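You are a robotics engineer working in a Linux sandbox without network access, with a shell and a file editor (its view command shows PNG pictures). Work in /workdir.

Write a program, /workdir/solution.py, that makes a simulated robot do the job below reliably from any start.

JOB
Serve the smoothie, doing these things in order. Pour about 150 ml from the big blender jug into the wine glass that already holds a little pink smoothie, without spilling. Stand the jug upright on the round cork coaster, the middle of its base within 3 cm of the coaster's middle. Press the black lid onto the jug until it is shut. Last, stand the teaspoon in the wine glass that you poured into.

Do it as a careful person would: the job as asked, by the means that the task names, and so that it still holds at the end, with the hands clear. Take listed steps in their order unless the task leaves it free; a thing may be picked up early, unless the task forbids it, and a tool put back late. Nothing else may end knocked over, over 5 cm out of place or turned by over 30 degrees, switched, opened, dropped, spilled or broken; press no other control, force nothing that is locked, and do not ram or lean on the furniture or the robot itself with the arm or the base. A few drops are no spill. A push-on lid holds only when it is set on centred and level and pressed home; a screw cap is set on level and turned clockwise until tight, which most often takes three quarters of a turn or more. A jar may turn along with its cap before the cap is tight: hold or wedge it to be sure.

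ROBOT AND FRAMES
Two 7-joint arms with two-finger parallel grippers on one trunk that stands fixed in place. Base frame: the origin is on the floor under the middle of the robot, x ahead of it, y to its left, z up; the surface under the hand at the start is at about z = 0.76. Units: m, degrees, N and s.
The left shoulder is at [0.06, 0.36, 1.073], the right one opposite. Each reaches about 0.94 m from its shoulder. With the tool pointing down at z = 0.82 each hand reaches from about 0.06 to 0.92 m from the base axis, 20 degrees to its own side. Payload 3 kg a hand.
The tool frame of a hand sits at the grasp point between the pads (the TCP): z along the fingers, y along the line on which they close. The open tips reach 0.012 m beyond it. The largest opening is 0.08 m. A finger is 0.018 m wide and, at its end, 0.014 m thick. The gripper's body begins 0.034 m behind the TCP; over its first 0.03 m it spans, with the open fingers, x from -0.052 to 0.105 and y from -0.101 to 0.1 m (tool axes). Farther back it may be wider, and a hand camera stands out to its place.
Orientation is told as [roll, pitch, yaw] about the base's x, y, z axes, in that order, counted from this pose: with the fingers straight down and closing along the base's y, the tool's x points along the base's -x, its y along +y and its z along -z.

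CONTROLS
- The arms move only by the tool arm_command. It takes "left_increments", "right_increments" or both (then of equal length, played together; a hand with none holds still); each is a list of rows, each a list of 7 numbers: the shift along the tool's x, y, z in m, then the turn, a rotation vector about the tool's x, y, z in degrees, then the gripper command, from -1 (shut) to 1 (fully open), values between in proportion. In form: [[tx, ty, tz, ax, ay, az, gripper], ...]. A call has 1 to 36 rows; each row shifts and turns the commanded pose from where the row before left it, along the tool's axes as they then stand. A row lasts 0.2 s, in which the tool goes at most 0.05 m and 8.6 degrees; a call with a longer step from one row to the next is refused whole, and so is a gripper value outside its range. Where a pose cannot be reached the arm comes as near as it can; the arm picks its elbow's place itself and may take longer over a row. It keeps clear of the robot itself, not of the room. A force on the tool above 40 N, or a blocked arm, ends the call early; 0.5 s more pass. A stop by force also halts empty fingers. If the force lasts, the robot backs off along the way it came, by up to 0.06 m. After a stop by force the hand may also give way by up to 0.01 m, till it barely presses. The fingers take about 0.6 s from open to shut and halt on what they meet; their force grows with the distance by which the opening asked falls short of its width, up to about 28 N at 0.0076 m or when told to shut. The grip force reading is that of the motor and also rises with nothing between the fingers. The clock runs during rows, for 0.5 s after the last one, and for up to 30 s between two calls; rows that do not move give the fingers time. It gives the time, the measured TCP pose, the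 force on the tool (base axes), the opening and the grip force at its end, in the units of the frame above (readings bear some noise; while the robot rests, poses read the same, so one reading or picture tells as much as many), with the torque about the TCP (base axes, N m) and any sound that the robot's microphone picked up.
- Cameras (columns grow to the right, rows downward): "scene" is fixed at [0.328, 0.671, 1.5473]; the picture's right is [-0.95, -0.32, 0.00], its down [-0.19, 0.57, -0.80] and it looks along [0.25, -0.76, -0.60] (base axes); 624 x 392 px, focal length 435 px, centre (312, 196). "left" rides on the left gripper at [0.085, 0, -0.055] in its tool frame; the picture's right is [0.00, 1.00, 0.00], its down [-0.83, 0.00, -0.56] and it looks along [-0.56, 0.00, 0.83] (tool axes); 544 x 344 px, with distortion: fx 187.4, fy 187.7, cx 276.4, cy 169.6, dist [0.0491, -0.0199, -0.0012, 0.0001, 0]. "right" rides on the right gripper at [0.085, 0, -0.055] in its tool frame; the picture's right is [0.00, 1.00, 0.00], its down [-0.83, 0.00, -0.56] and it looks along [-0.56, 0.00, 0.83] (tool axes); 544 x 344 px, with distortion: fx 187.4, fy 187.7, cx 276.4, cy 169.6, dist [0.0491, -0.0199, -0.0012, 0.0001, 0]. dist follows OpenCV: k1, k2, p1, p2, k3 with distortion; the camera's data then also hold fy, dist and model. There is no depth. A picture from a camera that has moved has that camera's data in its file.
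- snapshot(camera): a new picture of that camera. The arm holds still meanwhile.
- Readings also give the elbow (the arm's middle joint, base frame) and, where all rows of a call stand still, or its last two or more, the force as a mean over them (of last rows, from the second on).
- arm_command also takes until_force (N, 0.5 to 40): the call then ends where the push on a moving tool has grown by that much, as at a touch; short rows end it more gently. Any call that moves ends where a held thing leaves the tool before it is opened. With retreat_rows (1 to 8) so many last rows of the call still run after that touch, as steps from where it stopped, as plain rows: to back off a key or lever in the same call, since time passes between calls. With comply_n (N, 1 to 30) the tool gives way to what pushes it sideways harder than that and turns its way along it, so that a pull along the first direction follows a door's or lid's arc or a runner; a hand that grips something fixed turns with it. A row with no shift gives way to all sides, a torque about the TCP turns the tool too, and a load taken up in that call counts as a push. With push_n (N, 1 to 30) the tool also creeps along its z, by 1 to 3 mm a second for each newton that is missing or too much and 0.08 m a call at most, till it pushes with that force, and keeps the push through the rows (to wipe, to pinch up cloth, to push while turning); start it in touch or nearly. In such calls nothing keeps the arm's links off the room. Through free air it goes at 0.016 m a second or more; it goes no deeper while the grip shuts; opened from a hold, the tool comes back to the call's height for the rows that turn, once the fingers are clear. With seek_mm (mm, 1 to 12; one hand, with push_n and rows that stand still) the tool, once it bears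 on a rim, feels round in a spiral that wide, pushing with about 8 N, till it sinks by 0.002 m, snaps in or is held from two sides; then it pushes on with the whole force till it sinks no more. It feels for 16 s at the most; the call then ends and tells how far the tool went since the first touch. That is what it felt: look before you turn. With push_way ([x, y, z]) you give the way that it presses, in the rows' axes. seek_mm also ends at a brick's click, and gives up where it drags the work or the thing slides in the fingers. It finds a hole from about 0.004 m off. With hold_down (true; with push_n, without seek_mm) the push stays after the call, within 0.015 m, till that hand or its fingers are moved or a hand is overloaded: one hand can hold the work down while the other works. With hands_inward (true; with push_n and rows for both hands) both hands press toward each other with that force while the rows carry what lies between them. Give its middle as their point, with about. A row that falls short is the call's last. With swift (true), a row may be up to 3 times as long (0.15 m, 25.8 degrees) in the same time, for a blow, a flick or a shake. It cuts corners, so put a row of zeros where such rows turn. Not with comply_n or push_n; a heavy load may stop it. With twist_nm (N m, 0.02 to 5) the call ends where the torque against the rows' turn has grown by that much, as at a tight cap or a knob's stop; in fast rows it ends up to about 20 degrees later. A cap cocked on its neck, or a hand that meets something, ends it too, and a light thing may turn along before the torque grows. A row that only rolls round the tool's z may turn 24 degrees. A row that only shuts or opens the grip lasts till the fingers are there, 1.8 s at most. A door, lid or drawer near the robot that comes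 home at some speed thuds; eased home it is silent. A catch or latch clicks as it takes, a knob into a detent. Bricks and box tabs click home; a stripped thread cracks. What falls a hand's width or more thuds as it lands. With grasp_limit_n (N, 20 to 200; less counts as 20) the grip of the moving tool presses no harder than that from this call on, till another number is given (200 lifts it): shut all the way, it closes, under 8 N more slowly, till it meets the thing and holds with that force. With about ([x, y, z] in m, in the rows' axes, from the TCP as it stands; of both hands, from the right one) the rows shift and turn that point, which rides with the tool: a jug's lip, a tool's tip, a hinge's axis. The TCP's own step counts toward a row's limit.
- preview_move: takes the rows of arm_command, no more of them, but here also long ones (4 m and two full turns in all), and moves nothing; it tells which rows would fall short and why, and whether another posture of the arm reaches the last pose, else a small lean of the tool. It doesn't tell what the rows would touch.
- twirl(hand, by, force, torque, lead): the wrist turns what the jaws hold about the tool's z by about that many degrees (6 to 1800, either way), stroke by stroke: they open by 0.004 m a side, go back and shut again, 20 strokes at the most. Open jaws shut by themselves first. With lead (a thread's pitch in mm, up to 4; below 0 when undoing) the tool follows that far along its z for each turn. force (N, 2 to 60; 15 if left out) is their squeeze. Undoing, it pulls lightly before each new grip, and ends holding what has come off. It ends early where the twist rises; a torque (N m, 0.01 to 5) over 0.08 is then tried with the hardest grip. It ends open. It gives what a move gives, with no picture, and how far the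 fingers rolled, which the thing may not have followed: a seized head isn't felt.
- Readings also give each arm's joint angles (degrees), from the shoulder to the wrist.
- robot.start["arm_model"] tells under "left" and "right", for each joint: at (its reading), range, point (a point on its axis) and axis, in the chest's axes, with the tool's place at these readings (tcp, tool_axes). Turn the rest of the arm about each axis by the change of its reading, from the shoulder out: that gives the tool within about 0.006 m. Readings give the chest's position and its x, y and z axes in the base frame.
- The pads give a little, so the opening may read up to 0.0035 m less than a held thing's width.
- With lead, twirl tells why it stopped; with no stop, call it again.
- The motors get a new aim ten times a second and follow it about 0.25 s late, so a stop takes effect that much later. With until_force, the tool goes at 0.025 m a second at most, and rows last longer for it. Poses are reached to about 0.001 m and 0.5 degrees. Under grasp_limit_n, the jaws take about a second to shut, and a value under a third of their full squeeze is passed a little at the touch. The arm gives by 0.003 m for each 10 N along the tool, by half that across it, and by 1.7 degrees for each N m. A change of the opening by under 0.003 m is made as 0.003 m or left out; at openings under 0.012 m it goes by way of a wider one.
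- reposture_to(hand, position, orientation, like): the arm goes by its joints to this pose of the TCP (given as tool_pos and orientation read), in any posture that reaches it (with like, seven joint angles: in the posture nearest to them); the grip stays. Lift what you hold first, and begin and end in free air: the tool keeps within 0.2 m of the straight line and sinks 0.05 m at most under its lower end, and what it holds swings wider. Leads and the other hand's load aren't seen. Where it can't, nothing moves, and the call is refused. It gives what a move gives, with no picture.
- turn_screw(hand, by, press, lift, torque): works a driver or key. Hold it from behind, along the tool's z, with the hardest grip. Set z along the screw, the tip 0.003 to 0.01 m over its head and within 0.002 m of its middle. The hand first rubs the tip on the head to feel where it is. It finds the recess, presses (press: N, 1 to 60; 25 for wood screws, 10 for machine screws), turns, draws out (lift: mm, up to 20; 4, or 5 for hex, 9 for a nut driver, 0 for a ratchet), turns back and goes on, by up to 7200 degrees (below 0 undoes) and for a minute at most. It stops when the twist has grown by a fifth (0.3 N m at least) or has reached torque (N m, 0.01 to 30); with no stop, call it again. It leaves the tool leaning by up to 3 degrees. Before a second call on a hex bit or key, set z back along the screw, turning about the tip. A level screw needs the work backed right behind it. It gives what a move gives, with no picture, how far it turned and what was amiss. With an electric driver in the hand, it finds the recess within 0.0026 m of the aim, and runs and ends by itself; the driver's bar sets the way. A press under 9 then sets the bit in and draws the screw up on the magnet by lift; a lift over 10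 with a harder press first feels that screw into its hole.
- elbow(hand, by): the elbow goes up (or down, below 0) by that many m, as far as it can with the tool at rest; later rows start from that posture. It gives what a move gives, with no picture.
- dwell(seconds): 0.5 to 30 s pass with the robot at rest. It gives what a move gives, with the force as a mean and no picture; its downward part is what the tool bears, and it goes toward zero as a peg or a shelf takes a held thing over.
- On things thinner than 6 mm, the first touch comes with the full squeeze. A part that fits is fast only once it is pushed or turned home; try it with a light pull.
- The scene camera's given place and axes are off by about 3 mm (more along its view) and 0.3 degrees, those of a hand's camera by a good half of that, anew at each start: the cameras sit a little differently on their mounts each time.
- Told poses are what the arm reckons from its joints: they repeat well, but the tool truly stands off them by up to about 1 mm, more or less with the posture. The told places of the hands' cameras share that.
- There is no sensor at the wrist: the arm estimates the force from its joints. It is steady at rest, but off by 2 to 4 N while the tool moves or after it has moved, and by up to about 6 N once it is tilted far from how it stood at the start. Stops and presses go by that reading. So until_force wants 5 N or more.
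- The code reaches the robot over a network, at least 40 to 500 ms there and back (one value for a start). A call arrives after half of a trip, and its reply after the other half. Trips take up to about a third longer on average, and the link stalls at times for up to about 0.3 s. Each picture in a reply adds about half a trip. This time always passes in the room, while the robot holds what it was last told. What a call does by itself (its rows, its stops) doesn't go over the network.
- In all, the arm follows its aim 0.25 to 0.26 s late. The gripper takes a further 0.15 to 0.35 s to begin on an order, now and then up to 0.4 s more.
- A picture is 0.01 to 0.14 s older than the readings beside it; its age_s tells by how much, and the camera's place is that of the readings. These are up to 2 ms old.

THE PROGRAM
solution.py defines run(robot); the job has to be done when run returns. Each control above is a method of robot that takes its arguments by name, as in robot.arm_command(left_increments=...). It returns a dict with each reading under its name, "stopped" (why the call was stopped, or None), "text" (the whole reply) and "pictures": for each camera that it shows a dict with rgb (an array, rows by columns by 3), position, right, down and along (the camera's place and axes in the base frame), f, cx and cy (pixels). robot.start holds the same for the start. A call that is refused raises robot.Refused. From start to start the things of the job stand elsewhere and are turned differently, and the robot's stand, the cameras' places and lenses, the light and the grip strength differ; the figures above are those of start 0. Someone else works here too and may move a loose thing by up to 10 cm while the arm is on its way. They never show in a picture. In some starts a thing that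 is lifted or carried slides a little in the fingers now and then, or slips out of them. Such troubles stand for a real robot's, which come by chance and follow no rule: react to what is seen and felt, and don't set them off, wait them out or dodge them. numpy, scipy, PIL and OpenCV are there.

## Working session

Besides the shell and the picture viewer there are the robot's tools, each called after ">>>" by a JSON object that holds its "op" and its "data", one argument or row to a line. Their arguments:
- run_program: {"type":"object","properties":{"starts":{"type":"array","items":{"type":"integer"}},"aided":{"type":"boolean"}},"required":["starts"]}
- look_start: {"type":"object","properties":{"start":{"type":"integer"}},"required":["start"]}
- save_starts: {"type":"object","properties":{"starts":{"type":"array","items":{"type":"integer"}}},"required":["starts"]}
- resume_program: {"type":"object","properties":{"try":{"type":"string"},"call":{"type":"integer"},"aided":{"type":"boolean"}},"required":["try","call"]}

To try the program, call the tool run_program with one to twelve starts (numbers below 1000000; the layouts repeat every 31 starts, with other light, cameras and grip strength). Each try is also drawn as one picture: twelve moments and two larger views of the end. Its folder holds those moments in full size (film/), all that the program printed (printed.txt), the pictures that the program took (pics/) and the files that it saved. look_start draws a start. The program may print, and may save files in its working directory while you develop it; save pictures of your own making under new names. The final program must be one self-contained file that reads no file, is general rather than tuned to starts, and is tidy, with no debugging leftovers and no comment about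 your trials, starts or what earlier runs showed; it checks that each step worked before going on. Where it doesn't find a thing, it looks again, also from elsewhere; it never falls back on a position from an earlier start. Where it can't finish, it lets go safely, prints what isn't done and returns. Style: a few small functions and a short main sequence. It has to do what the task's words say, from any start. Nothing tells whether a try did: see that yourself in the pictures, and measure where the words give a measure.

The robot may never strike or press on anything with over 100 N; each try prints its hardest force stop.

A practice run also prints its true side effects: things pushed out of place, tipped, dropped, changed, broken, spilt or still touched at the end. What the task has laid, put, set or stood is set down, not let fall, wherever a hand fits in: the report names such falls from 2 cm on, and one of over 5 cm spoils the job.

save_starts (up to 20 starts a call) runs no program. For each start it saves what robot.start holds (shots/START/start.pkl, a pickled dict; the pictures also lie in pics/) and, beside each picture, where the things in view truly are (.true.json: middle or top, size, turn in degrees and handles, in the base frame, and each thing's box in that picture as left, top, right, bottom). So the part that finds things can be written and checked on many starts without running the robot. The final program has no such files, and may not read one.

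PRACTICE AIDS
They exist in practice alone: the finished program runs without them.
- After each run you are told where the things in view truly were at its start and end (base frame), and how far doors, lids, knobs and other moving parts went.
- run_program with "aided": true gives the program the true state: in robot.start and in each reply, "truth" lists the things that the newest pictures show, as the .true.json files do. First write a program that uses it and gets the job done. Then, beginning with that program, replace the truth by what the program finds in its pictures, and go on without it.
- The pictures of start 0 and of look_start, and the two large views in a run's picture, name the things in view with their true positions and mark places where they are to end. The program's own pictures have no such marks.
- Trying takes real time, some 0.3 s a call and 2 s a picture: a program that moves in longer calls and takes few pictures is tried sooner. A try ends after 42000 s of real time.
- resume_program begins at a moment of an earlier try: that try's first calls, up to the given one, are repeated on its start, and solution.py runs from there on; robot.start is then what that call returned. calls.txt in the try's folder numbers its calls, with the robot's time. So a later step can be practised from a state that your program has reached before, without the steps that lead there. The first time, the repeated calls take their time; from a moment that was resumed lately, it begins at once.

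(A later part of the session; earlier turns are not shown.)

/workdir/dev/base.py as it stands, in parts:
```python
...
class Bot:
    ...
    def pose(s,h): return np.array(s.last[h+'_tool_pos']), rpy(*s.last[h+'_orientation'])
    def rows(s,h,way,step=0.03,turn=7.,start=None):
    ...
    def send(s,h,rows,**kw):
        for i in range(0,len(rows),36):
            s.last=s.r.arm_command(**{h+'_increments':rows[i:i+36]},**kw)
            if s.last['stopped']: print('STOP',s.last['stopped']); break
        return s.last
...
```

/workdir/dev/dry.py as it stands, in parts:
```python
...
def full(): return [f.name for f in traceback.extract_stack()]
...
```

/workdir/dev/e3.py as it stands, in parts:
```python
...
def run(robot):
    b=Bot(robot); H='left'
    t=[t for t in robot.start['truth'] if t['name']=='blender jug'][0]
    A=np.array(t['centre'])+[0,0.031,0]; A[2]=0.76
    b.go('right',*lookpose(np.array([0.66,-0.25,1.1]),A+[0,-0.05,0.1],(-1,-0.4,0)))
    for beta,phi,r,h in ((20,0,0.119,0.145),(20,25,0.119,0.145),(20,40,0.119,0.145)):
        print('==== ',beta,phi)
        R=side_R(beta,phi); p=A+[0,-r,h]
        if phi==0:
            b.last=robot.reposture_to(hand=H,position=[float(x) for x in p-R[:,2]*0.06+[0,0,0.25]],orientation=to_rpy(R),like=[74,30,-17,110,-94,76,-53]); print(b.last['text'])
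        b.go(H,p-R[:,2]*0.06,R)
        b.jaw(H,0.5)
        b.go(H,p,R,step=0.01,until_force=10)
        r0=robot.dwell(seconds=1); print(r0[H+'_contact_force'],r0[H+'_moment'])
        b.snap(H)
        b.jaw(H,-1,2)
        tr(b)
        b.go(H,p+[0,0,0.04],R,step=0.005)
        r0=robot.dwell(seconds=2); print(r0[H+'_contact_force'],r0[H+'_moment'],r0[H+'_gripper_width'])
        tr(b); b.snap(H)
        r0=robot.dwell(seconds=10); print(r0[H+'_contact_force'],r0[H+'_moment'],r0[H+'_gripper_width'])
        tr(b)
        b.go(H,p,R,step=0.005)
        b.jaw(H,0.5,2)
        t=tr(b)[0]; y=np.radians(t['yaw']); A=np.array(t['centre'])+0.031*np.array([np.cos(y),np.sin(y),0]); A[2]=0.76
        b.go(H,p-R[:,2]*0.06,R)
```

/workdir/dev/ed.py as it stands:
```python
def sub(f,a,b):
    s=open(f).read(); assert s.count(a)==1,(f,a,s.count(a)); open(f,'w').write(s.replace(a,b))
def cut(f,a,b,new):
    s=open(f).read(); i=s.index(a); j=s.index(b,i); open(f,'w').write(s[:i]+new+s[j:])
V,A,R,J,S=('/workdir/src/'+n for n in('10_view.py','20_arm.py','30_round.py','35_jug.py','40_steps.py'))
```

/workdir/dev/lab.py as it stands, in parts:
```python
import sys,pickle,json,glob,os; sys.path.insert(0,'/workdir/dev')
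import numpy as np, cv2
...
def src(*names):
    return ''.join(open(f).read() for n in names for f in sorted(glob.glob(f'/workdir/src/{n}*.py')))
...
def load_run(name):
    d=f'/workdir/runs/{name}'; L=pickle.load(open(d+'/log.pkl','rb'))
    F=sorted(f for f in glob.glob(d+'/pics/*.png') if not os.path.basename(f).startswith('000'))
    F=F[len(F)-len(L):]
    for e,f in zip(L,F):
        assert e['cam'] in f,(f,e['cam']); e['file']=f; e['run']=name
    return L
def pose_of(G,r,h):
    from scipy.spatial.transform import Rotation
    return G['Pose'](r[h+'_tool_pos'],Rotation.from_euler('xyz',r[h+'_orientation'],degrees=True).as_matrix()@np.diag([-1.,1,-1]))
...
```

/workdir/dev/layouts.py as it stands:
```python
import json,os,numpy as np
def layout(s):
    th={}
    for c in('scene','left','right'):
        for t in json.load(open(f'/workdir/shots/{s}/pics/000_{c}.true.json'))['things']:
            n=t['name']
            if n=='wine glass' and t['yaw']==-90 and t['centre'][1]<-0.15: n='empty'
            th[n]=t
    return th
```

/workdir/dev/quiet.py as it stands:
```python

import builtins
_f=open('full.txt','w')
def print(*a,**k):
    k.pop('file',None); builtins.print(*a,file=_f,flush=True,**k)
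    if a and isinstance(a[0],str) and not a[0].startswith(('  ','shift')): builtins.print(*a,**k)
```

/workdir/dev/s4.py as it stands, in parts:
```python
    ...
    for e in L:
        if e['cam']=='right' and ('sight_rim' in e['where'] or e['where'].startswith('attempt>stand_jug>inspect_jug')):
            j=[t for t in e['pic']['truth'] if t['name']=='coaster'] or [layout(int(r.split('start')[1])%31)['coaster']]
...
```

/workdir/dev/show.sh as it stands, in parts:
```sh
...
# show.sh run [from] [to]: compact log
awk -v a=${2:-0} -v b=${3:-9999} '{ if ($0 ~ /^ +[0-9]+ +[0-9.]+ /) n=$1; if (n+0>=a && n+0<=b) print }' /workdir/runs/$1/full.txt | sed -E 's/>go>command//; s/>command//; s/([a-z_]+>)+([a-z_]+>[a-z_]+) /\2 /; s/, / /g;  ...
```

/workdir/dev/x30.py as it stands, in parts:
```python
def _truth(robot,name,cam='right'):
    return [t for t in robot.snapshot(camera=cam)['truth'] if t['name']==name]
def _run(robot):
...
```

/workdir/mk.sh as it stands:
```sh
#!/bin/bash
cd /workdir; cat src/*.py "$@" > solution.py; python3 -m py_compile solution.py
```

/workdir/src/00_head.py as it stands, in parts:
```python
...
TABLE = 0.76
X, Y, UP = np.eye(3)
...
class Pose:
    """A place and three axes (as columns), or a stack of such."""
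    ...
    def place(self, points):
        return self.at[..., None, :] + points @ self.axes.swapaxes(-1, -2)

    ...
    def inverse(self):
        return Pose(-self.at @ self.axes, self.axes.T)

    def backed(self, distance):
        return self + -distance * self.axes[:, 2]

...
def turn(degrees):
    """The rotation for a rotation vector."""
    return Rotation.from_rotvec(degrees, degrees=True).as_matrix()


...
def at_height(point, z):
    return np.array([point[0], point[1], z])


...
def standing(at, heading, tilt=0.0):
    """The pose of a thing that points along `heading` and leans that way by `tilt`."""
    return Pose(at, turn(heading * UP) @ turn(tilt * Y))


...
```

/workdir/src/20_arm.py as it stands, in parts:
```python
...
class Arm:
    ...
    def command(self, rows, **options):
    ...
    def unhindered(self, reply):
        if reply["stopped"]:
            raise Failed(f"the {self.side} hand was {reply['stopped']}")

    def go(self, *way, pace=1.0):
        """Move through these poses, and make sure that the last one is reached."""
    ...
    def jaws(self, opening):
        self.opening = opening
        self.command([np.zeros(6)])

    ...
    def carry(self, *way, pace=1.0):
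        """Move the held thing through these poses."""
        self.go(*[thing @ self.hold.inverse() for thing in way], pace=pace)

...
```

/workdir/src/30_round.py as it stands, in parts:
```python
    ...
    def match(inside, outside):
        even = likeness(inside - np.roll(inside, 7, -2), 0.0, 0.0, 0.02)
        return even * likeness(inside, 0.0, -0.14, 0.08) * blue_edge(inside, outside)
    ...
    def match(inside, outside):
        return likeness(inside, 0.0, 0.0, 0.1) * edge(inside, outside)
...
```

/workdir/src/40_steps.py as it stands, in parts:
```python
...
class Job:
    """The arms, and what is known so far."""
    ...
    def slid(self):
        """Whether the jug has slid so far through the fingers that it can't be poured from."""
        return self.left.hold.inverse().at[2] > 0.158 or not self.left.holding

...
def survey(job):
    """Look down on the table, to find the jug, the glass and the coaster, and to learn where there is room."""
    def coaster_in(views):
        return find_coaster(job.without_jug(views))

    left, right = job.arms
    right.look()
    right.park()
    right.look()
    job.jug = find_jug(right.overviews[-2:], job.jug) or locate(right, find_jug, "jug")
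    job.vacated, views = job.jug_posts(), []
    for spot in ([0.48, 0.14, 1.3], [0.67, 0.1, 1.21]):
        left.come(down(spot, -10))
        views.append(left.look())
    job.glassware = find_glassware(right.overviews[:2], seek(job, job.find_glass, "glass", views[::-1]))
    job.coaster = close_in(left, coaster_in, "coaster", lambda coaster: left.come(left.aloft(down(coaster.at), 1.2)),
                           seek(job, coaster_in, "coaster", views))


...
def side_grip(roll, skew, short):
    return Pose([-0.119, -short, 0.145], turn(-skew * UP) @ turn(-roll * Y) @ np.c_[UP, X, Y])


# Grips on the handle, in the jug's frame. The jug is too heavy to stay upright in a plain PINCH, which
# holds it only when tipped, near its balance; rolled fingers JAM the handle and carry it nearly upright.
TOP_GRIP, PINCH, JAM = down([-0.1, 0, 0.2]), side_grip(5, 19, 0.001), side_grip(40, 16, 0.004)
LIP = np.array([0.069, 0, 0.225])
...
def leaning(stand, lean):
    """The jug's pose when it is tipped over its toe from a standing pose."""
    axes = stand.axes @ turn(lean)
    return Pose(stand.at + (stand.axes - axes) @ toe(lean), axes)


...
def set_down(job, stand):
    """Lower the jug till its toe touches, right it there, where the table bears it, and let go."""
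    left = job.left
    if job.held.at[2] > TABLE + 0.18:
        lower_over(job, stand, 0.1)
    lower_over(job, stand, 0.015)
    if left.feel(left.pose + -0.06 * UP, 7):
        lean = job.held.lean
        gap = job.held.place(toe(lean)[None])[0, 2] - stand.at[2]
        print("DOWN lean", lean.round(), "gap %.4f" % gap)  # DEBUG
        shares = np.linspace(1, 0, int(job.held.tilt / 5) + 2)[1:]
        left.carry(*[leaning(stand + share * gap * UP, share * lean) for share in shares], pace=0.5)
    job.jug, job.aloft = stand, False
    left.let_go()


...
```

View /workdir/v/a.png

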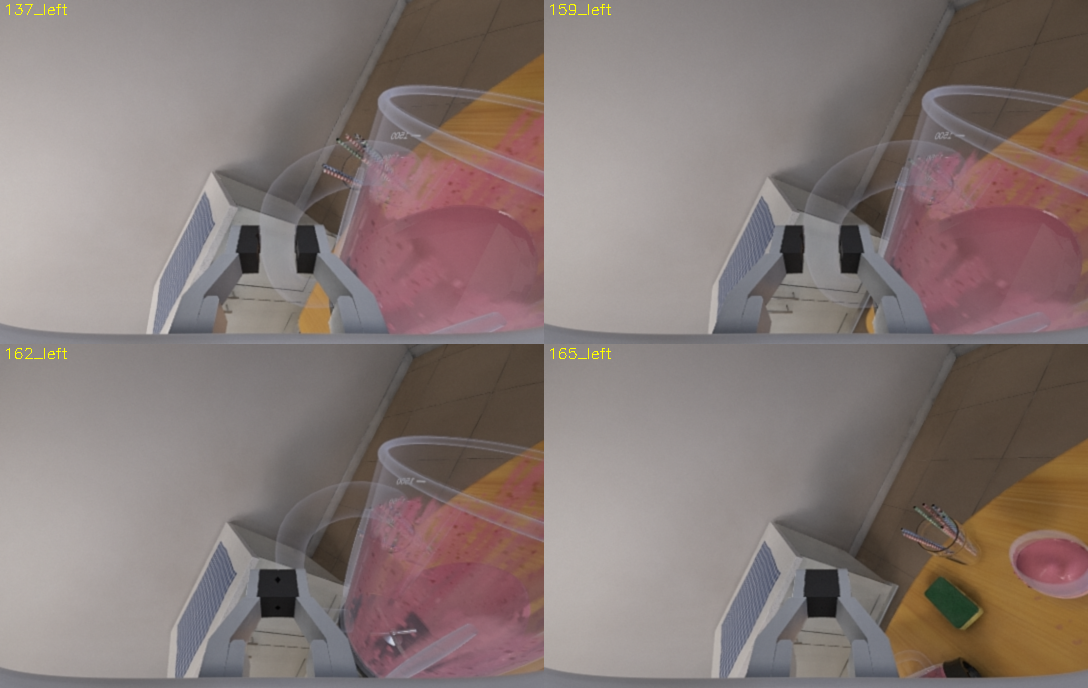

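```bash
cd /workdir && f(){ awk '{print $1,$2,$4}' runs/$1/calls.txt | sed -n "$2" | sed 's/arm_command/A/; s/snapshot/S/; s/reposture_to/R/' | awk '{printf "%s%s:%.1f ",$3,$1,$2-p; p=$2}'; echo; echo; }; f 068_start344 '150,286p'; f 068_start346 '100,295p'; f 068_start366 '140,231p'; grep -n "side_grip(" -r dev/*.py dev/src_old 2>/dev/null | cut -c1-140 | head
```

```text
S150:316.8 S151:2.0 S152:0.2 A153:2.8 A154:1.6 A155:1.3 A156:1.6 S157:0.1 A158:2.3 R159:3.1 R160:5.1 A161:5.3 S162:0.2 S163:1.4 A164:1.6 R165:5.2 A166:1.1 R167:2.7 A168:1.3 S169:0.1 S170:0.3 A171:1.6 R172:2.9 A173:1.3 S174:0.1 R175:2.9 A176:8.6 A177:5.1 S178:0.1 A179:1.2 A180:3.8 A181:1.4 A182:2.5 A183:1.1 R184:2.1 A185:1.2 A186:1.4 R187:2.1 R188:2.1 A189:1.0 R190:2.9 A191:1.3 S192:0.1 S193:0.3 A194:1.8 R195:2.8 A196:1.1 S197:0.1 R198:2.1 A199:7.8 A200:5.3 S201:0.2 A202:1.1 A203:4.0 A204:1.5 A205:2.6 A206:1.4 A207:1.5 R208:2.0 A209:1.0 R210:2.1 R211:2.1 A212:1.0 R213:2.8 A214:1.4 S215:0.2 S216:0.2 A217:1.7 R218:2.8 A219:1.2 S220:0.2 R221:2.3 A222:7.9 A223:5.0 S224:0.2 A225:1.1 A226:4.1 A227:1.6 A228:2.7 R229:2.0 A230:5.5 S231:0.1 S232:0.4 S233:0.3 A234:1.1 A235:2.1 A236:3.6 A237:2.6 A238:1.5 A239:0.8 A240:1.3 R241:2.7 A242:1.1 R243:2.1 S244:0.1 A245:1.6 R246:2.2 A247:7.8 A248:5.9 A249:0.8 S250:0.1 A251:2.8 R252:4.6 A253:7.8 A254:6.3 A255:0.8 A256:4.5 A257:1.2 A258:3.0 A259:0.8 R260:5.3 A261:1.1 A262:1.2 R263:3.6 A264:1.4 A265:1.7 A266:1.7 A267:1.5 A268:1.6 R269:3.2 R270:6.1 R271:4.0 A272:1.8 A273:1.0 S274:0.2 A275:3.7 A276:1.7 S277:0.1 A278:1.4 A279:1.4 A280:1.5 S281:0.1 A282:1.5 R283:3.6 S284:0.1 S285:0.7 

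S100:227.7 A101:6.8 S102:0.3 S103:0.6 A104:6.7 S105:0.4 S106:0.6 A107:6.3 S108:0.3 S109:0.6 A110:4.9 S111:0.3 S112:0.6 A113:4.7 S114:0.3 S115:0.6 A116:4.1 A117:1.0 A118:1.5 R119:3.3 S120:0.4 S121:0.5 A122:4.2 A123:3.5 A124:1.0 A125:1.0 S126:0.4 S127:0.5 A128:4.1 S129:0.4 S130:0.5 A131:3.9 A132:1.6 A133:5.3 A134:1.1 A135:1.2 R136:2.6 R137:2.6 S138:0.3 S139:0.5 A140:6.3 A141:1.1 S142:0.3 S143:0.6 A144:4.1 S145:0.4 S146:0.5 A147:3.8 A148:1.8 A149:3.3 A150:1.0 A151:3.1 A152:1.6 A153:1.0 A154:2.4 R155:3.5 R156:5.5 A157:5.9 S158:0.3 A159:2.9 R160:5.6 A161:1.0 R162:3.4 A163:8.0 A164:4.7 S165:0.3 S166:0.5 A167:1.6 A168:3.1 A169:1.5 R170:2.5 A171:2.0 A172:1.1 S173:0.4 S174:0.6 A175:3.7 S176:0.3 S177:0.5 A178:3.7 S179:0.4 S180:0.5 A181:8.1 S182:0.3 S183:0.5 A184:6.8 S185:0.3 S186:0.6 S187:2.5 S188:0.5 A189:3.8 A190:1.0 A191:1.0 A192:2.8 A193:1.6 A194:1.0 S195:0.4 A196:2.5 A197:1.1 R198:3.3 R199:4.9 A200:5.4 S201:0.3 S202:1.9 A203:2.5 R204:4.3 A205:1.2 R206:2.6 A207:2.2 S208:0.4 S209:0.5 A210:2.7 R211:2.6 A212:1.5 S213:0.3 R214:3.0 A215:8.1 A216:5.3 S217:0.3 A218:1.5 A219:4.2 A220:2.0 A221:2.9 R222:2.6 A223:5.6 S224:0.3 S225:0.8 S226:0.5 A227:1.4 A228:2.3 A229:3.8 A230:2.3 A231:1.7 A232:1.0 A233:1.5 R234:3.2 A235:1.0 R236:2.6 S237:0.4 A238:2.8 R239:1.8 A240:8.1 A241:6.0 A242:1.1 S243:0.3 A244:2.3 A245:4.7 A246:1.8 A247:3.9 R248:2.4 A249:8.0 A250:6.0 A251:1.1 A252:1.4 A253:4.7 A254:1.8 A255:1.6 A256:2.7 R257:2.6 S258:0.3 A259:1.7 R260:3.7 A261:8.1 A262:6.0 A263:1.0 S264:0.4 A265:2.1 A266:4.4 A267:1.9 A268:3.1 R269:3.2 A270:1.2 A271:1.6 R272:3.9 A273:1.6 A274:1.6 A275:2.0 A276:1.6 A277:1.9 R278:3.5 R279:5.6 R280:4.2 A281:1.9 A282:1.3 S283:0.3 A284:4.4 A285:2.1 S286:0.3 A287:1.7 A288:1.6 A289:1.5 S290:0.3 A291:1.8 R292:3.5 S293:0.3 S294:0.9 

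S140:326.6 S141:0.4 A142:1.8 R143:2.9 A144:1.4 S145:0.3 R146:2.9 A147:8.8 A148:5.4 S149:0.3 A150:1.4 A151:4.1 A152:1.9 A153:2.2 A154:1.1 R155:2.4 A156:1.8 A157:1.7 A158:1.2 R159:2.0 R160:2.4 A161:1.2 R162:3.0 A163:1.7 S164:0.3 S165:0.5 A166:1.9 R167:2.8 A168:1.5 S169:0.3 R170:2.5 A171:8.2 A172:5.4 S173:0.3 A174:1.4 A175:4.0 A176:1.9 A177:2.8 R178:2.3 A179:5.6 S180:0.3 S181:0.7 S182:0.4 A183:1.5 A184:2.0 A185:3.9 A186:2.9 A187:1.7 A188:1.0 A189:1.4 R190:2.8 A191:1.1 R192:3.0 S193:0.4 A194:2.0 R195:3.1 A196:8.1 A197:6.0 A198:1.0 S199:0.3 A200:2.7 A201:5.1 A202:1.6 A203:3.1 R204:3.8 A205:1.2 A206:1.4 R207:3.8 A208:1.6 A209:1.6 A210:2.1 A211:1.6 A212:1.9 R213:3.3 A214:5.4 R215:3.9 A216:1.8 A217:1.4 S218:0.3 A219:4.2 A220:2.0 S221:0.4 A222:1.7 A223:1.7 A224:1.6 S225:0.3 A226:1.8 R227:3.6 S228:0.4 S229:0.9 

dev/x4.py:2:def side_grip(roll, skew): return Pose([-0.119, 0.003, 0.145], turn(-skew * UP) @ turn(-roll * Y) @ np.c_[UP, X, Y])
dev/x4.py:3:JAM, PINCH = side_grip(40, 16), side_grip(5, 19)
dev/src_old/40_steps.py:43:def side_grip(roll, skew):
dev/src_old/40_steps.py:49:TOP_GRIP, PINCH, JAM = down([-0.1, 0, 0.2]), side_grip(5, 19), side_grip(40, 16)
```

View /workdir/runs/068_start346/film.png

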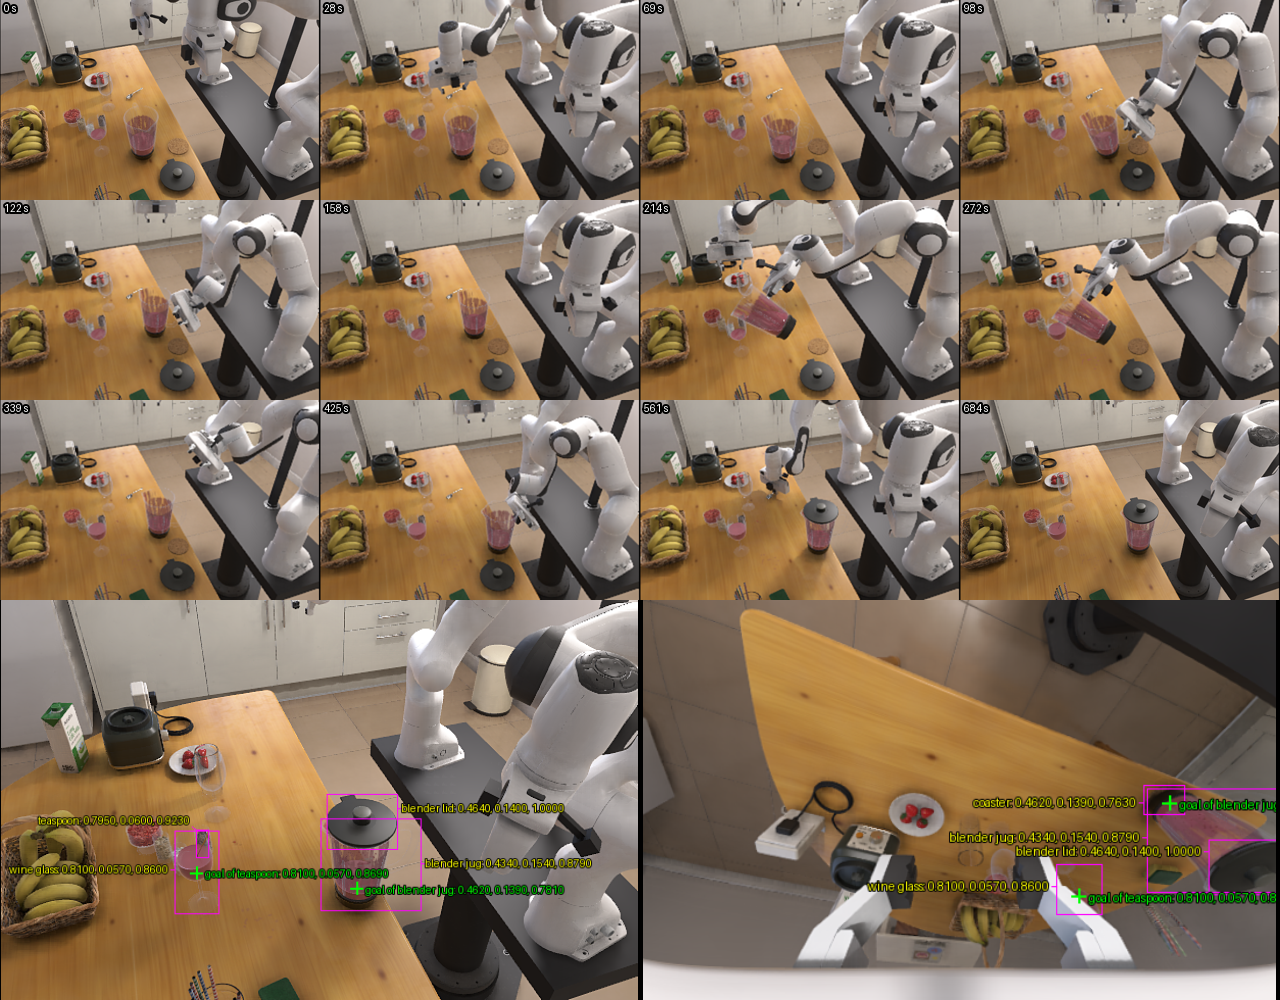

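```bash
cd /workdir && python3 - <<'EOF'
import sys,re
sys.path.insert(0,'/workdir/dev')
from ed import *
sub(S,"return Pose([-0.119, -short, 0.145], turn(-skew * UP) @ turn(-roll * Y) @ np.c_[UP, X, Y])","return Pose([-0.119, 0, 0.145], turn(-skew * UP) @ turn(-roll * Y) @ np.c_[UP, X, Y]).backed(short)")
sub(S,'''        left.carry(*[leaning(stand + share * gap * UP, share * lean) for share in shares], pace=0.5)
''','''        way = [leaning(stand + share * gap * UP, share * lean) @ left.hold.inverse() for share in shares]
        left.unhindered(left.command(left.rows(way, 0.5)))  # uncorrected: that would only press on the table
''')
EOF
cat > dev/x31.py <<'EOF'

def _run(robot):
    global camera_shift
    camera_shift=lambda *a: np.zeros(3)
    robot.start={**robot.start,'pictures':{'left':None,'right':None}}
    job=Job(robot); left,right=job.arms; left.opening=0.06
    def T():
        t=[t for t in robot.snapshot(camera='right')['truth'] if t['name']=='blender jug'][0]
        return np.array([*t['centre'],t['yaw'],*t['handles'][0]])
    t=T(); print('T',t)
    jug=left.pose.backed(-0.07)@Pose([-0.119,-0.001,0.145],side_grip(5,19,0).axes).inverse(); jug=standing(at_height(jug.at,TABLE),jug.heading); print('J',jug.at,jug.heading)
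    for skew in (27,23,19):
        left.go((jug@side_grip(5,skew,0)).backed(0.05)); left.go(jug@side_grip(5,skew,0.004),pace=0.3); t0=T()
        for deep in (0.0,0.004,0.007,0.010,0.013,0.016,0.019):
            r=left.command(left.rows([jug@side_grip(5,skew,-deep)],0.125)); d=T()-t0
            print('SKEW',skew,deep,(d*[1e3,1e3,1e3,1,1e3,1e3,1e3]).round(),r['left_contact_force'],((jug.inverse()@left.pose).at*1000).round(1))
            if abs(d[[0,1,4,5]]).max()>0.0015: break
        left.go((jug@side_grip(5,skew,0)).backed(0.05),pace=0.5)
        d=T()-t0; jug=standing(jug.at+d[:3]*[1,1,0],jug.heading+d[3])
EOF
./mk.sh dev/log.py dev/quiet.py dev/x31.py
```

```text
(no output)
```

>>> {"op": "resume_program", "data": {
  "try": "068_start358",
  "call": 68,
  "aided": true
}}

```text
start 358: the program ran to its end; ended at 207 s after 56 calls; force stops 0; side effects: none; picture: runs/070_start358/film.png
truly, at the start (base frame, m): blender jug middle [0.62, -0.081, 0.873], turned 90.0 degrees; wine glass middle [0.871, 0.179, 0.86], turned -51.0 degrees; coaster middle [0.469, 0.038, 0.763], turned -20.0 degrees; teaspoon middle [0.545, -0.354, 0.767], turned 163.0 degrees
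truly, at the end (base frame, m): blender jug middle [0.488, -0.091, 0.873], turned -68.0 degrees; wine glass middle [0.871, 0.179, 0.86], turned -51.0 degrees; coaster middle [0.469, 0.038, 0.763], turned -20.0 degrees; teaspoon middle [0.545, -0.354, 0.767], turned 163.0 degrees; blender lid middle [0.528, 0.292, 0.782], turned -90.0 degrees; wine glass middle [0.725, -0.245, 0.86], turned -90.0 degrees; shot glass of chia seeds middle [0.779, -0.108, 0.798], turned -90.0 degrees
T [  0.488  -0.092   0.873 -67.      0.453  -0.011   0.915]
J [ 0.501  -0.1216  0.76  ] -66.99694303114056
SKEW 27 0.0 [0. 0. 0. 0. 0. 0. 0.] [5.2, -0.7, 4.6] [-118.7    0.4  145.2]
SKEW 27 0.004 [0. 0. 0. 0. 0. 0. 0.] [3.8, -2.3, 4.0] [-117.3    3.   144.3]
SKEW 27 0.007 [0. 0. 0. 0. 0. 0. 0.] [4.2, 0.1, 4.2] [-115.2    6.4  145.9]
SKEW 27 0.01 [0. 0. 0. 0. 0. 0. 0.] [4.0, 1.1, 3.9] [-115.     9.7  144.3]
SKEW 27 0.013 [0. 0. 0. 0. 0. 0. 0.] [4.2, -1.0, 3.5] [-113.    11.3  145.1]
SKEW 27 0.016 [0. 0. 0. 0. 0. 0. 0.] [3.1, -1.5, 6.3] [-111.6   14.   145.6]
SKEW 27 0.019 [0. 0. 0. 0. 0. 0. 0.] [3.6, -1.0, 3.3] [-110.1   17.2  144.4]
SKEW 23 0.0 [0. 0. 0. 0. 0. 0. 0.] [5.7, -1.3, 4.8] [-118.5   -0.3  145.9]
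SKEW 23 0.004 [0. 0. 0. 0. 0. 0. 0.] [4.6, -0.9, 3.9] [-117.7    3.4  144.4]
SKEW 23 0.007 [0. 0. 0. 0. 0. 0. 0.] [2.9, -0.4, 5.5] [-116.2    6.5  145.8]
SKEW 23 0.01 [0. 0. 0. 0. 0. 0. 0.] [3.8, -1.1, 4.6] [-114.7    9.1  144.9]
SKEW 23 0.013 [0. 0. 0. 0. 0. 0. 0.] [4.6, -0.7, 4.4] [-114.2   11.5  145.1]
SKEW 23 0.016 [0. 0. 0. 0. 0. 0. 0.] [2.0, -1.0, 4.8] [-113.1   13.1  144.8]
SKEW 23 0.019 [1. 0. 0. 0. 2. 1. 1.] [0.1, -1.7, 6.0] [-111.7   16.   145.1]
SKEW 19 0.0 [0. 0. 0. 0. 0. 0. 0.] [3.3, 0.4, 4.9] [-118.2    0.2  145. ]
SKEW 19 0.004 [0. 0. 0. 0. 0. 0. 0.] [3.9, -1.2, 4.0] [-117.8    3.5  145.1]
SKEW 19 0.007 [0. 0. 0. 0. 0. 0. 0.] [6.5, -1.1, 4.4] [-117.2    7.4  145.4]
SKEW 19 0.01 [ 0.  0.  0.  0. -1.  0.  0.] [2.9, -1.5, 4.1] [-115.3    7.6  145.2]
SKEW 19 0.013 [1. 1. 0. 0. 2. 0. 1.] [-1.1, -2.0, 7.0] [-115.2   10.6  145.2]
```

```bash
cd /workdir && python3 - <<'EOF'
import sys,re
sys.path.insert(0,'/workdir/dev')
from ed import *
sub(S,"side_grip(5, 19, 0.001)","side_grip(5, 21, -0.005)")
sub(S,'''        return self.left.hold.inverse().at[2] > 0.158 or not self.left.holding''','''        _, deep, high = self.left.hold.inverse().at
        return deep < -0.006 or high > 0.158 or not self.left.holding''')
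sub(S,'''# Grips on the handle, in the jug's frame. The jug is too heavy to stay upright in a plain PINCH, which
# holds it only when tipped, near its balance; rolled fingers JAM the handle and carry it nearly upright.''','''# Grips on the handle, in the jug's frame. The jug is too heavy to stay upright in a plain PINCH, which
# holds it only when tipped, near its balance, and is deep because the handle slides toward the fingertips.
# Rolled fingers JAM the handle and carry the jug nearly upright.''')
EOF
for r in 'range(0,16)' 'range(16,31)'; do OMP_NUM_THREADS=1 python3 dev/dry.py "$r" > "/tmp/dry_$r.txt" 2>&1 & done; wait; cat "/tmp/dry_range(0,16).txt" "/tmp/dry_range(16,31).txt" | sed -E 's/\| SPOON.*(Trouble.*)?$/\1/' | grep -v "spoon" | tr '\n' ' ' | tr -s ' ' | cut -c1-2500; grep -c Trouble /tmp/dry_range\(0,16\).txt /tmp/dry_range\(16,31\).txt; ./mk.sh dev/log.py dev/quiet.py
```

```text
== | 0 == | 1 jug-hand 0.010 come_beside_jug>come>ease>feel == | 2 == | 3 == | 4 == | 5 jug-bulge 0.017 shut_jug>take_lid>ease>feel jug-bulge 0.017 shut_jug>take_lid>take>jaws jug-bulge 0.026 shut_jug>come>rise == | 6 == | 7 jug-straws 0.007 pour>carry jug-straws 0.007 pour>pour_dashes>dash == | 8 == | 9 == | 10 == | 11 == | 12 == | 13 == | 14 == | 15 right-empty 0.013 come_beside_jug>come>ease>feel right-empty 0.013 reach_table>come>ease>feel == | 16 arms 0.062 pour>pick_up_tipped>carry_over>carry arms 0.063 close_in>approach>park>come == | 17 == | 18 == | 19 == | 20 jug-hand 0.012 come_beside_jug>come>ease>feel == | 21 jug-straws 0.000 pour>carry jug-straws 0.000 pour>pour_dashes>dash jug-straws 0.006 stand_jug>put_down>carry_over>carry == | 22 == | 23 == | 24 == | 25 == | 26 == | 27 jug-hand 0.006 come_beside_jug>come>ease>feel jug-hand 0.011 shut_jug>take_lid jug-hand 0.011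 shut_jug>take_lid>ease>feel == | 28 == | 29 == | 30 
/tmp/dry_range(0,16).txt:0
/tmp/dry_range(16,31).txt:0
```

>>> {"op": "run_program", "data": {
  "starts": [358,160,230],
  "aided": true
}}

```text
start 358: the program ran to its end; ended at 252 s after 131 calls; force stops 0; side effects: jug broken; spilled 385 ml or g; something was spilt; picture: runs/071_start358/film.png
truly, at the start (base frame, m): blender jug middle [0.62, -0.081, 0.873], turned 90.0 degrees; wine glass middle [0.871, 0.179, 0.86], turned -51.0 degrees; coaster middle [0.469, 0.038, 0.763], turned -20.0 degrees; teaspoon middle [0.545, -0.354, 0.767], turned 163.0 degrees
truly, at the end (base frame, m): blender jug middle [7.508, -5.243, -59.998], turned 170.0 degrees; wine glass middle [0.871, 0.179, 0.86], turned -51.0 degrees; coaster middle [0.469, 0.038, 0.763], turned -20.0 degrees; teaspoon middle [0.545, -0.354, 0.767], turned 163.0 degrees
GLASSWARE 0.64 0.92 [ 0.722 -0.344  0.76 ] [ 0.726 -0.244  0.76 ]
PLACE [ 0.5  -0.12  0.76] -0.25 0.047 0.059 [ 0.62 -0.05  0.76]
DOWN lean [ 0. -0.  0.] gap 0.0015
Trouble: the left hand was stopped in row 11 (left hand): the held thing left the tool; the commanded pose is now the measured one.
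PLACE [0.58 0.12 0.76] 0.0 0.038 0.025 [0.47 0.04 0.77]
Trouble: the jug was not found.
Trouble: the jug was not found.
Trouble: the jug was not found.
Not done: pouring 150 ml into the glass; standing the jug on the coaster; pressing the lid on; standing the spoon in the glass.

start 160: the program ran to its end; ended at 354 s after 177 calls; force stops 1, the hardest at 49 N; side effects: jug tipped; jug on the floor; spilled 170 ml or g; something was spilt; picture: runs/071_start160/film.png
truly, at the start (base frame, m): blender jug middle [0.629, 0.09, 0.873], turned 90.0 degrees; wine glass middle [0.81, 0.057, 0.86], turned 76.0 degrees; coaster middle [0.461, 0.139, 0.763], turned -176.0 degrees; teaspoon middle [0.557, -0.319, 0.767], turned 35.0 degrees; wine glass middle [0.725, -0.245, 0.86], turned -90.0 degrees
truly, at the end (base frame, m): blender jug middle [-0.227, 0.82, 0.049], turned -99.0 degrees; wine glass middle [0.81, 0.057, 0.86], turned 76.0 degrees; coaster middle [0.461, 0.139, 0.763], turned -176.0 degrees; teaspoon middle [0.557, -0.319, 0.767], turned 35.0 degrees
GLASSWARE 0.49 0.93 [ 0.718 -0.344  0.76 ] [ 0.722 -0.248  0.76 ]
PLACE [0.54 0.02 0.76] -0.5 0.039 0.049 [0.63 0.12 0.76]
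DOWN lean [ 1. -0.  0.] gap -0.0000
POUR tilt 60.1 missing 150 miss [ 0. -1. -0.]
POUR tilt 63.6 missing 127 miss [-1.  0. -6.]
POUR tilt 67.5 missing 63 miss [-0.  1. -5.]
POUR tilt 67.4 missing 53 miss [-5. -2. -7.]
POUR tilt 68.1 missing 31 miss [-6. -3. -6.]
POUR tilt 69.2 missing 20 miss [-4.  1. -4.]
POUR tilt 69.2 missing 26 miss [-2. 10. -6.]
POUR tilt 70.4 missing 10 miss [ 1. 10. -6.]
PLACE [0.58 0.06 0.76] -0.75 0.039 0.016 [0.47 0.14 0.77]
Trouble: the left hand was stopped in row 11 (left hand): the held thing left the tool; the commanded pose is now the measured one.
PLACE [0.58 0.06 0.76] -0.75 0.039 0.016 [0.47 0.14 0.77]
Trouble: the jug was not found.
Trouble: the jug was not found.
Trouble: the jug was not found.
Not done: standing the jug on the coaster; pressing the lid on; standing the spoon in the glass.

start 230: the program ran to its end; ended at 426 s after 231 calls; force stops 0; side effects: jug tipped; jug on the floor; spilled 367 ml or g; something was spilt; picture: runs/071_start230/film.png
truly, at the start (base frame, m): blender jug middle [0.654, -0.075, 0.873], turned 90.0 degrees; wine glass middle [0.678, 0.196, 0.86], turned 160.0 degrees; coaster middle [0.503, 0.122, 0.763], turned 140.0 degrees; teaspoon middle [0.568, -0.317, 0.767], turned -93.0 degrees; wine glass middle [0.725, -0.245, 0.86], turned -90.0 degrees
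truly, at the end (base frame, m): blender jug middle [0.522, -0.066, 0.049], turned -100.0 degrees; wine glass middle [0.678, 0.196, 0.86], turned 160.0 degrees; coaster middle [0.503, 0.122, 0.763], turned 140.0 degrees; teaspoon middle [0.568, -0.317, 0.767], turned -93.0 degrees
truly, parts that move: blender speed dial turns from 0 (shut) to 90 (open) degrees: 0 at the start, 0 to 0 on the way, 0 at the end
GLASSWARE 0.63 0.90 [ 0.718 -0.344  0.76 ] [ 0.726 -0.244  0.76 ]
PLACE [ 0.5  -0.02  0.76] 0.0 0.036 0.057 [ 0.66 -0.03  0.76]
DOWN lean [-0.  1.  0.] gap -0.0036
Trouble: the left hand was stopped in row 10 (left hand): the held thing left the tool; the commanded pose is now the measured one.
PLACE [ 0.5  -0.02  0.76] 0.0 0.036 0.025 [0.5  0.12 0.77]
DOWN lean [-7. 27.  0.] gap -0.0001
GLASSWARE 0.63 0.90 [ 0.718 -0.344  0.76 ] [ 0.726 -0.244  0.76 ]
PLACE [ 0.5007 -0.0161  0.76  ] 0.0 0.039 0.046 [ 0.5  -0.02  0.76]
Trouble: the left hand was stopped in row 14 (left hand): the held thing left the tool; the commanded pose is now the measured one.
PLACE [ 0.5004 -0.0163  0.76  ] 0.0 0.039 0.025 [0.5  0.12 0.77]
DOWN lean [-1. 50.  0.] gap -0.0415
GLASSWARE 0.63 0.90 [ 0.718 -0.344  0.76 ] [ 0.726 -0.244  0.76 ]
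Trouble: the jug was not found.
Trouble: the jug was not found.
Not done: pouring 150 ml into the glass; standing the jug on the coaster; pressing the lid on; standing the spoon in the glass.
```

```bash
cd /workdir; for r in 071_start358 071_start160 071_start230; do echo $r; grep -E "held tilt|pour_dashes>dash|take>jaws|pick_up_tipped>carry|put_down>carry_over>carry|approach>carry|Trouble" runs/$r/full.txt | sed -E 's/ q \[[^]]*\]//; s/attempt>//; s/>go>command//; s/ +/ /g; s/pour>pick_up_tipped>//' | cut -c1-135 | awk '/Trouble/{n++} n<(r=="071_start230"?2:1)' r=$r | grep -vE "held tilt [0-9]\.[0-9] " ; done
```

```text
071_start358
 36 85.9 grasp_jug>take>jaws>command l 1 p [0.5532, 0.0503, 0.9046] F [4.0, -0.8, 4.0] w 0.0316 37.3 
 71 159.5 grasp_jug>take>jaws>command l 1 p [0.4595, -0.0093, 0.9048] F [3.9, -0.5, 4.0] w 0.0199 38.1 
 72 165.0 carry l 24 p [0.5304, -0.1864, 0.9768] F [4.0, -4.1, 1.2] w 0.0195 38.0 
 73 166.0 carry l 1 p [0.5321, -0.1845, 0.977] F [2.4, -5.1, 1.1] w 0.0195 38.4 
 74 169.7 carry_over>carry l 11 p [0.5346, -0.1812, 1.2086] F [3.2, -0.9, -12.7] w 0.0 29.0 STOP stopped in row 11 (left hand): the hel
071_start160
 35 82.7 grasp_jug>take>jaws>command l 1 p [0.5273, 0.1837, 0.9041] F [-4.3, -3.5, 0.4] w 0.032 29.2 
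 70 155.1 grasp_jug>take>jaws>command l 1 p [0.4715, 0.1138, 0.9048] F [-2.4, -3.8, -1.6] w 0.0197 30.0 
 71 160.6 carry l 24 p [0.5855, -0.0394, 0.9768] F [-0.2, -5.7, 1.5] w 0.0196 30.3 
 72 161.6 carry l 1 p [0.5842, -0.0388, 0.977] F [0.5, -6.9, -0.5] w 0.0196 30.4 
 73 164.6 carry_over>carry l 11 p [0.5836, -0.0368, 1.2133] F [-1.8, -2.3, -15.6] w 0.0194 29.8 
 74 165.5 carry_over>carry l 1 p [0.5844, -0.0367, 1.2134] F [-1.6, -2.4, -17.2] w 0.0194 29.9 
 held tilt 57.5 tcp [-119. 2. 146.]
 78 171.5 pour>close_in>approach>carry l 9 p [0.6648, 0.1627, 1.2199] F [-1.6, -3.3, -15.5] w 0.0194 30.0 
 held tilt 57.4 tcp [-119. 1. 146.]
 held tilt 60.4 tcp [-118. 2. 146.]
 held tilt 60.1 tcp [-118. 1. 146.]
 90 189.2 pour>pour_dashes>dash>command l 19 p [0.679, 0.1542, 1.1268] F [-1.2, -3.1, -15.3] w 0.0194 30.3 
 held tilt 63.6 tcp [-118. 1. 146.]
 93 195.6 pour>pour_dashes>dash>command l 19 p [0.6855, 0.1491, 1.133] F [-2.1, -2.7, -14.4] w 0.0194 30.0 
 held tilt 67.5 tcp [-119. 2. 146.]
 96 201.0 pour>pour_dashes>dash>command l 14 p [0.6916, 0.1466, 1.1354] F [-1.6, -2.1, -16.4] w 0.019 30.7 
 held tilt 67.4 tcp [-118. 2. 150.]
 99 205.9 pour>pour_dashes>dash>command l 13 p [0.6922, 0.1414, 1.1362] F [-1.8, -2.4, -14.4] w 0.0189 30.1 
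 held tilt 68.1 tcp [-118. 2. 152.]
 102 210.3 pour>pour_dashes>dash>command l 10 p [0.6916, 0.1365, 1.1359] F [-0.8, -2.5, -14.1] w 0.0189 29.9 
 held tilt 69.2 tcp [-118. 3. 152.]
 105 214.5 pour>pour_dashes>dash>command l 9 p [0.6932, 0.1329, 1.1375] F [-1.1, -2.4, -15.0] w 0.019 30.3 
 held tilt 69.2 tcp [-118. 6. 151.]
 108 218.9 pour>pour_dashes>dash>command l 10 p [0.6972, 0.137, 1.1386] F [-0.5, -1.3, -15.1] w 0.019 30.4 
 held tilt 70.4 tcp [-118. 6. 151.]
 held tilt 62.0 tcp [-120. 5. 153.]
 117 232.9 stand_jug>put_down>carry_over>carry l 11 p [0.6306, 0.0015, 1.2136] F [-1.9, -2.5, -14.4] w 0.0 23.4 STOP stopped in row 11 
071_start230
 36 74.6 grasp_jug>take>jaws>command l 1 p [0.5854, 0.0601, 0.9049] F [-2.8, -3.4, 3.0] w 0.0325 20.6 
 77 146.6 grasp_jug>take>jaws>command l 1 p [0.4217, 0.063, 0.9049] F [-5.3, -0.2, 1.7] w 0.02 21.2 
 78 149.5 carry l 24 p [0.4709, 0.0158, 0.9581] F [-4.4, -2.0, 2.0] w 0.0 16.3 STOP stopped in row 10 (left hand): the held thing left 
Trouble: the left hand was stopped in row 10 (left hand): the held thing left the tool; the commanded pose is now the measured one.
 held tilt 19.8 tcp [-112. 11. 154.]
 84 159.3 free_hands>put_down>carry_over>carry l 12 p [0.4726, 0.0215, 1.1931] F [-2.0, -3.0, -15.0] w 0.0012 20.9 
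 held tilt 28.0 tcp [-114. -7. 177.]
 held tilt 28.1 tcp [-112. -17. 177.]
 133 258.3 grasp_jug>take>jaws>command l 1 p [0.4184, 0.0696, 0.9059] F [-5.6, -1.2, 2.2] w 0.0197 20.9 
 134 263.6 carry l 24 p [0.5556, -0.0643, 0.9787] F [-0.3, -4.4, 0.6] w 0.0194 20.7 
 135 266.4 carry_over>carry l 11 p [0.5546, -0.0612, 1.2148] F [-2.6, -4.5, -14.8] w 0.0188 20.8 
 held tilt 57.6 tcp [-117. 5. 147.]
 139 272.0 pour>close_in>approach>carry l 15 p [0.5295, 0.2521, 1.213] F [-2.3, -2.0, -15.0] w 0.0 14.5 STOP stopped in row 14 (left ha
```

```bash
cd /workdir && python3 - <<'EOF'
import sys,re
sys.path.insert(0,'/workdir/dev')
from ed import *
sub(S,"side_grip(5, 21, -0.005)","side_grip(5, 19, 0.001)")
import glob,numpy as np
for f in sorted(glob.glob('runs/0[57]*/full.txt')):
    fj=ip=None; done=True; ys=[]; rec=None
    def flush():
        if rec and ys: print(f.split('/')[1],*rec,ys[:9])
    for l in open(f):
        m=re.match(r'\s+(find_jug|jug_in_place) fit ([\d.]+)\s+\[(.*)\] (\S+)',l)
        if m:
            v=np.array([float(x) for x in m[3].split()]+[float(m[4])])
            if m[1]=='find_jug': fj=v
            else: ip=v
        m=re.match(r'\s+\d+\s+[\d.]+ \S*pick_up_tipped>grasp_jug>take>jaws.* p \[(.*?)\].* w ([\d.]+) ([\d.]+)',l)
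        if m and float(m[2])<0.025:
            flush(); ys=[]; p=np.array([float(x) for x in m[1].split(',')])
            y=lambda j: round(1000*((p[:2]-j[:2])@[-np.sin(np.radians(j[3])),np.cos(np.radians(j[3]))]),1)
            rec=('F%.0f'%float(m[3]),'w'+m[2],'plan',y(fj),'both',y(ip),'dh',ip[3]-fj[3])
        m=re.match(r'\s+held tilt ([\d.]+) tcp \[(.*)\]',l)
        if m and float(m[1])>45: ys.append(int(float(m[2].split()[1])))
    flush()
EOF
```

```text
050_start65 F27 w0.0199 plan -0.3 both -5.6 dh -3.0 [-2, -4, -5, -3, -3, -3, -1, -2, -3]
050_start70 F22 w0.0201 plan -0.4 both -5.0 dh -2.0 [-2, -7, -6, -5, -6, -6, -6, -7, -7]
051_start129 F21 w0.0201 plan -1.2 both -0.4 dh -1.0 [0, 0, 0, -1, 0, -2, 0, -1, 0]
051_start136 F23 w0.0199 plan -0.2 both -3.1 dh -3.0 [-2, -3, -3, -3, -1, -2, -2, -2, -1]
051_start139 F22 w0.02 plan -0.7 both -5.9 dh -3.0 [-3, -2, -3, -1, -1, -2, -2, -1, -1]
051_start151 F38 w0.0197 plan -0.7 both -0.6 dh 0.0 [-1, -1, -1, -1, -1, -1, 0, 2, 1]
052_start160 F30 w0.0199 plan -2.0 both -5.5 dh -1.0 [-5, -7, -6, -6, -5, -8, -9, -8, -9]
052_start163 F42 w0.0199 plan -1.6 both -4.3 dh -2.0 [-2, -3, -2, -2, -2, -2, -1, -1, -3]
052_start167 F31 w0.0201 plan 0.3 both -4.7 dh -2.0 [-4, -3, -4, -4, -3, -3, -4, -5, -4]
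052_start182 F27 w0.0198 plan 0.4 both -5.8 dh -4.0 [-3, -3, -3, -3, -4, -5, -5, -5, -5]
053_start191 F28 w0.02 plan -0.7 both -2.8 dh -1.0 [-4, -3, -3, -2, -4, -3, -3, -2, -2]
053_start206 F24 w0.02 plan -1.0 both -7.7 dh -2.0 [-4, -3, -6, -4, -6, -6, -6, -7, -6]
053_start208 F29 w0.0199 plan -1.1 both -5.5 dh -3.0 [-3, -3, -4, -3, -3, -3, -2, -3, -3]
053_start211 F33 w0.0198 plan -0.3 both -2.6 dh -2.0 [-3, -3, -3, -2, -3, -3, -5, -5, -1]
055_start218 F39 w0.0199 plan -1.4 both -9.8 dh -4.0 [-2, -2, -2, -1, -2, -2, -3, -2, -3]
055_start221 F27 w0.0198 plan -1.8 both -8.1 dh -3.0 [-1, -2, -2, 0, 0, -1, -1, -1, 0]
055_start223 F31 w0.0198 plan -1.5 both -3.5 dh 0.0 [0, -1, -1, 0, -1, -3, 1, 0, 1]
055_start224 F42 w0.0198 plan -1.0 both -1.7 dh -1.0 [-2, -7, -2, -2, -2, -3, -2, -1, -2]
055_start226 F39 w0.0199 plan 0.0 both -0.3 dh -1.0 [-1, -1, -2, -2, -1, -2, -2, -1, -1]
058_start230 F21 w0.02 plan -0.4 both -3.9 dh -1.0 [-7, -8, -9, -8, -8, -7, -7, -7, -7]
058_start233 F27 w0.0199 plan -0.0 both 1.0 dh 0.0 [1, 0, 1, 1, 1, -2, 0, -1, -1]
058_start241 F41 w0.0198 plan 0.4 both -4.0 dh -2.0 [-1, -2, -1, -1, -2, -1, -1, -4, -5]
058_start248 F39 w0.02 plan 0.1 both -0.6 dh -1.0 [-1, -1, -1, 1, 0, -2, -1, -3, -1]
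071_start160 F30 w0.0197 plan 5.7 both -0.1 dh -2.0 [2, 1, 2, 1, 1, 2, 2, 2, 3]
071_start230 F21 w0.0197 plan 4.9 both 0.7 dh -1.0 [5, 6, 10, 11]
071_start358 F38 w0.0199 plan 5.1 both 1.5 dh -2.0 [10, 14, 15]
```

```bash
cd /workdir && python3 - <<'EOF'
import sys; sys.path.insert(0,'dev')
from lab import *
G={}; exec(src('00','10','20','30','35','40'),G); globals().update({k:v for k,v in G.items() if not k.startswith('__')})
for run in ('071_start358','071_start160','071_start230'):
    for e in load_run(run):
        t=[t for t in (e['pic'].get('truth') or []) if t['name']=='blender jug']
        if t and e['cam']=='left' and e['hold'] is not None and t[0].get('tilt',0)>40 and e['r']['left_gripper_width']>0.01:
            T=pose_of(G,e['r'],'left'); h=T.inverse().place(np.array(t[0]['handles']))[0]
            print(run[-3:],e['n'],t[0]['tilt'],(h*1000).round(),end=' | ')
    print()
EOF
sed -n '/Trouble/,$p' runs/071_start160/full.txt | head -14 | sed -E 's/ q \[[^]]*\]//; s/attempt>//; s/>go>command//; s/ +/ /g' | cut -c1-190
```

```text
160 75 57 [ 8.  1. -6.] | 160 82 58 [ 9.  2. -6.] | 160 85 60 [ 9.  2. -6.] | 160 88 60 [ 9.  1. -6.] | 160 91 64 [ 9.  2. -6.] | 160 94 68 [10.  2. -6.] | 160 97 67 [ 4.  2. -7.] | 160 100 69 [ 4.  1. -7.] | 160 103 70 [ 4.  1. -7.] | 160 106 69 [ 2. -0. -8.] | 160 109 70 [ 2.  1. -9.] | 160 114 62 [ 3.  1. -8.] | 
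230 136 57 [ 6.  2. -8.] | 
Trouble: the left hand was stopped in row 11 (left hand): the held thing left the tool; the commanded pose is now the measured one.
 118 235.3 free_hands>park>come>swing r 0 p [0.3998, -0.4801, 1.2197] F [-0.1, 0.0, -1.8] w 0.0663 0.0 
 119 237.6 free_hands>put_down>park>come>swing r 0 p [0.4002, -0.4803, 1.2197] F [0.5, 0.6, -0.8] w 0.0663 0.0 
 follow [0.26 0.24 0.27 0.25 0.27]
 held tilt 51.3 tcp [-119. 0. 165.]
 find_spoon fit 0.80 [ 0.562 -0.318 0.76 ] -144
PLACE [0.58 0.06 0.76] -0.75 0.039 0.016 [0.47 0.14 0.77]
 122 240.9 free_hands>put_down>carry_over>park>come r 1 p [0.3996, -0.4801, 1.2203] F [-0.1, -0.4, -1.4] w 0.0663 0.1 
 123 242.1 free_hands>put_down>carry_over>carry l 2 p [0.6355, 0.0115, 1.228] F [0.3, -1.9, -15.0] w 0.0 23.8 
 follow [0.28 0.23 0.28 0.25 0.28]
 held tilt 49.7 tcp [-118. -3. 170.]
 126 246.0 free_hands>put_down>set_down>lower_over>carry l 7 p [0.6402, 0.019, 1.096] F [-0.8, -3.5, -14.7] w 0.0 23.5 
 follow [0.32 0.3 0.31 0.28 0.31]
 held tilt 49.5 tcp [-119. -5. 172.]
```

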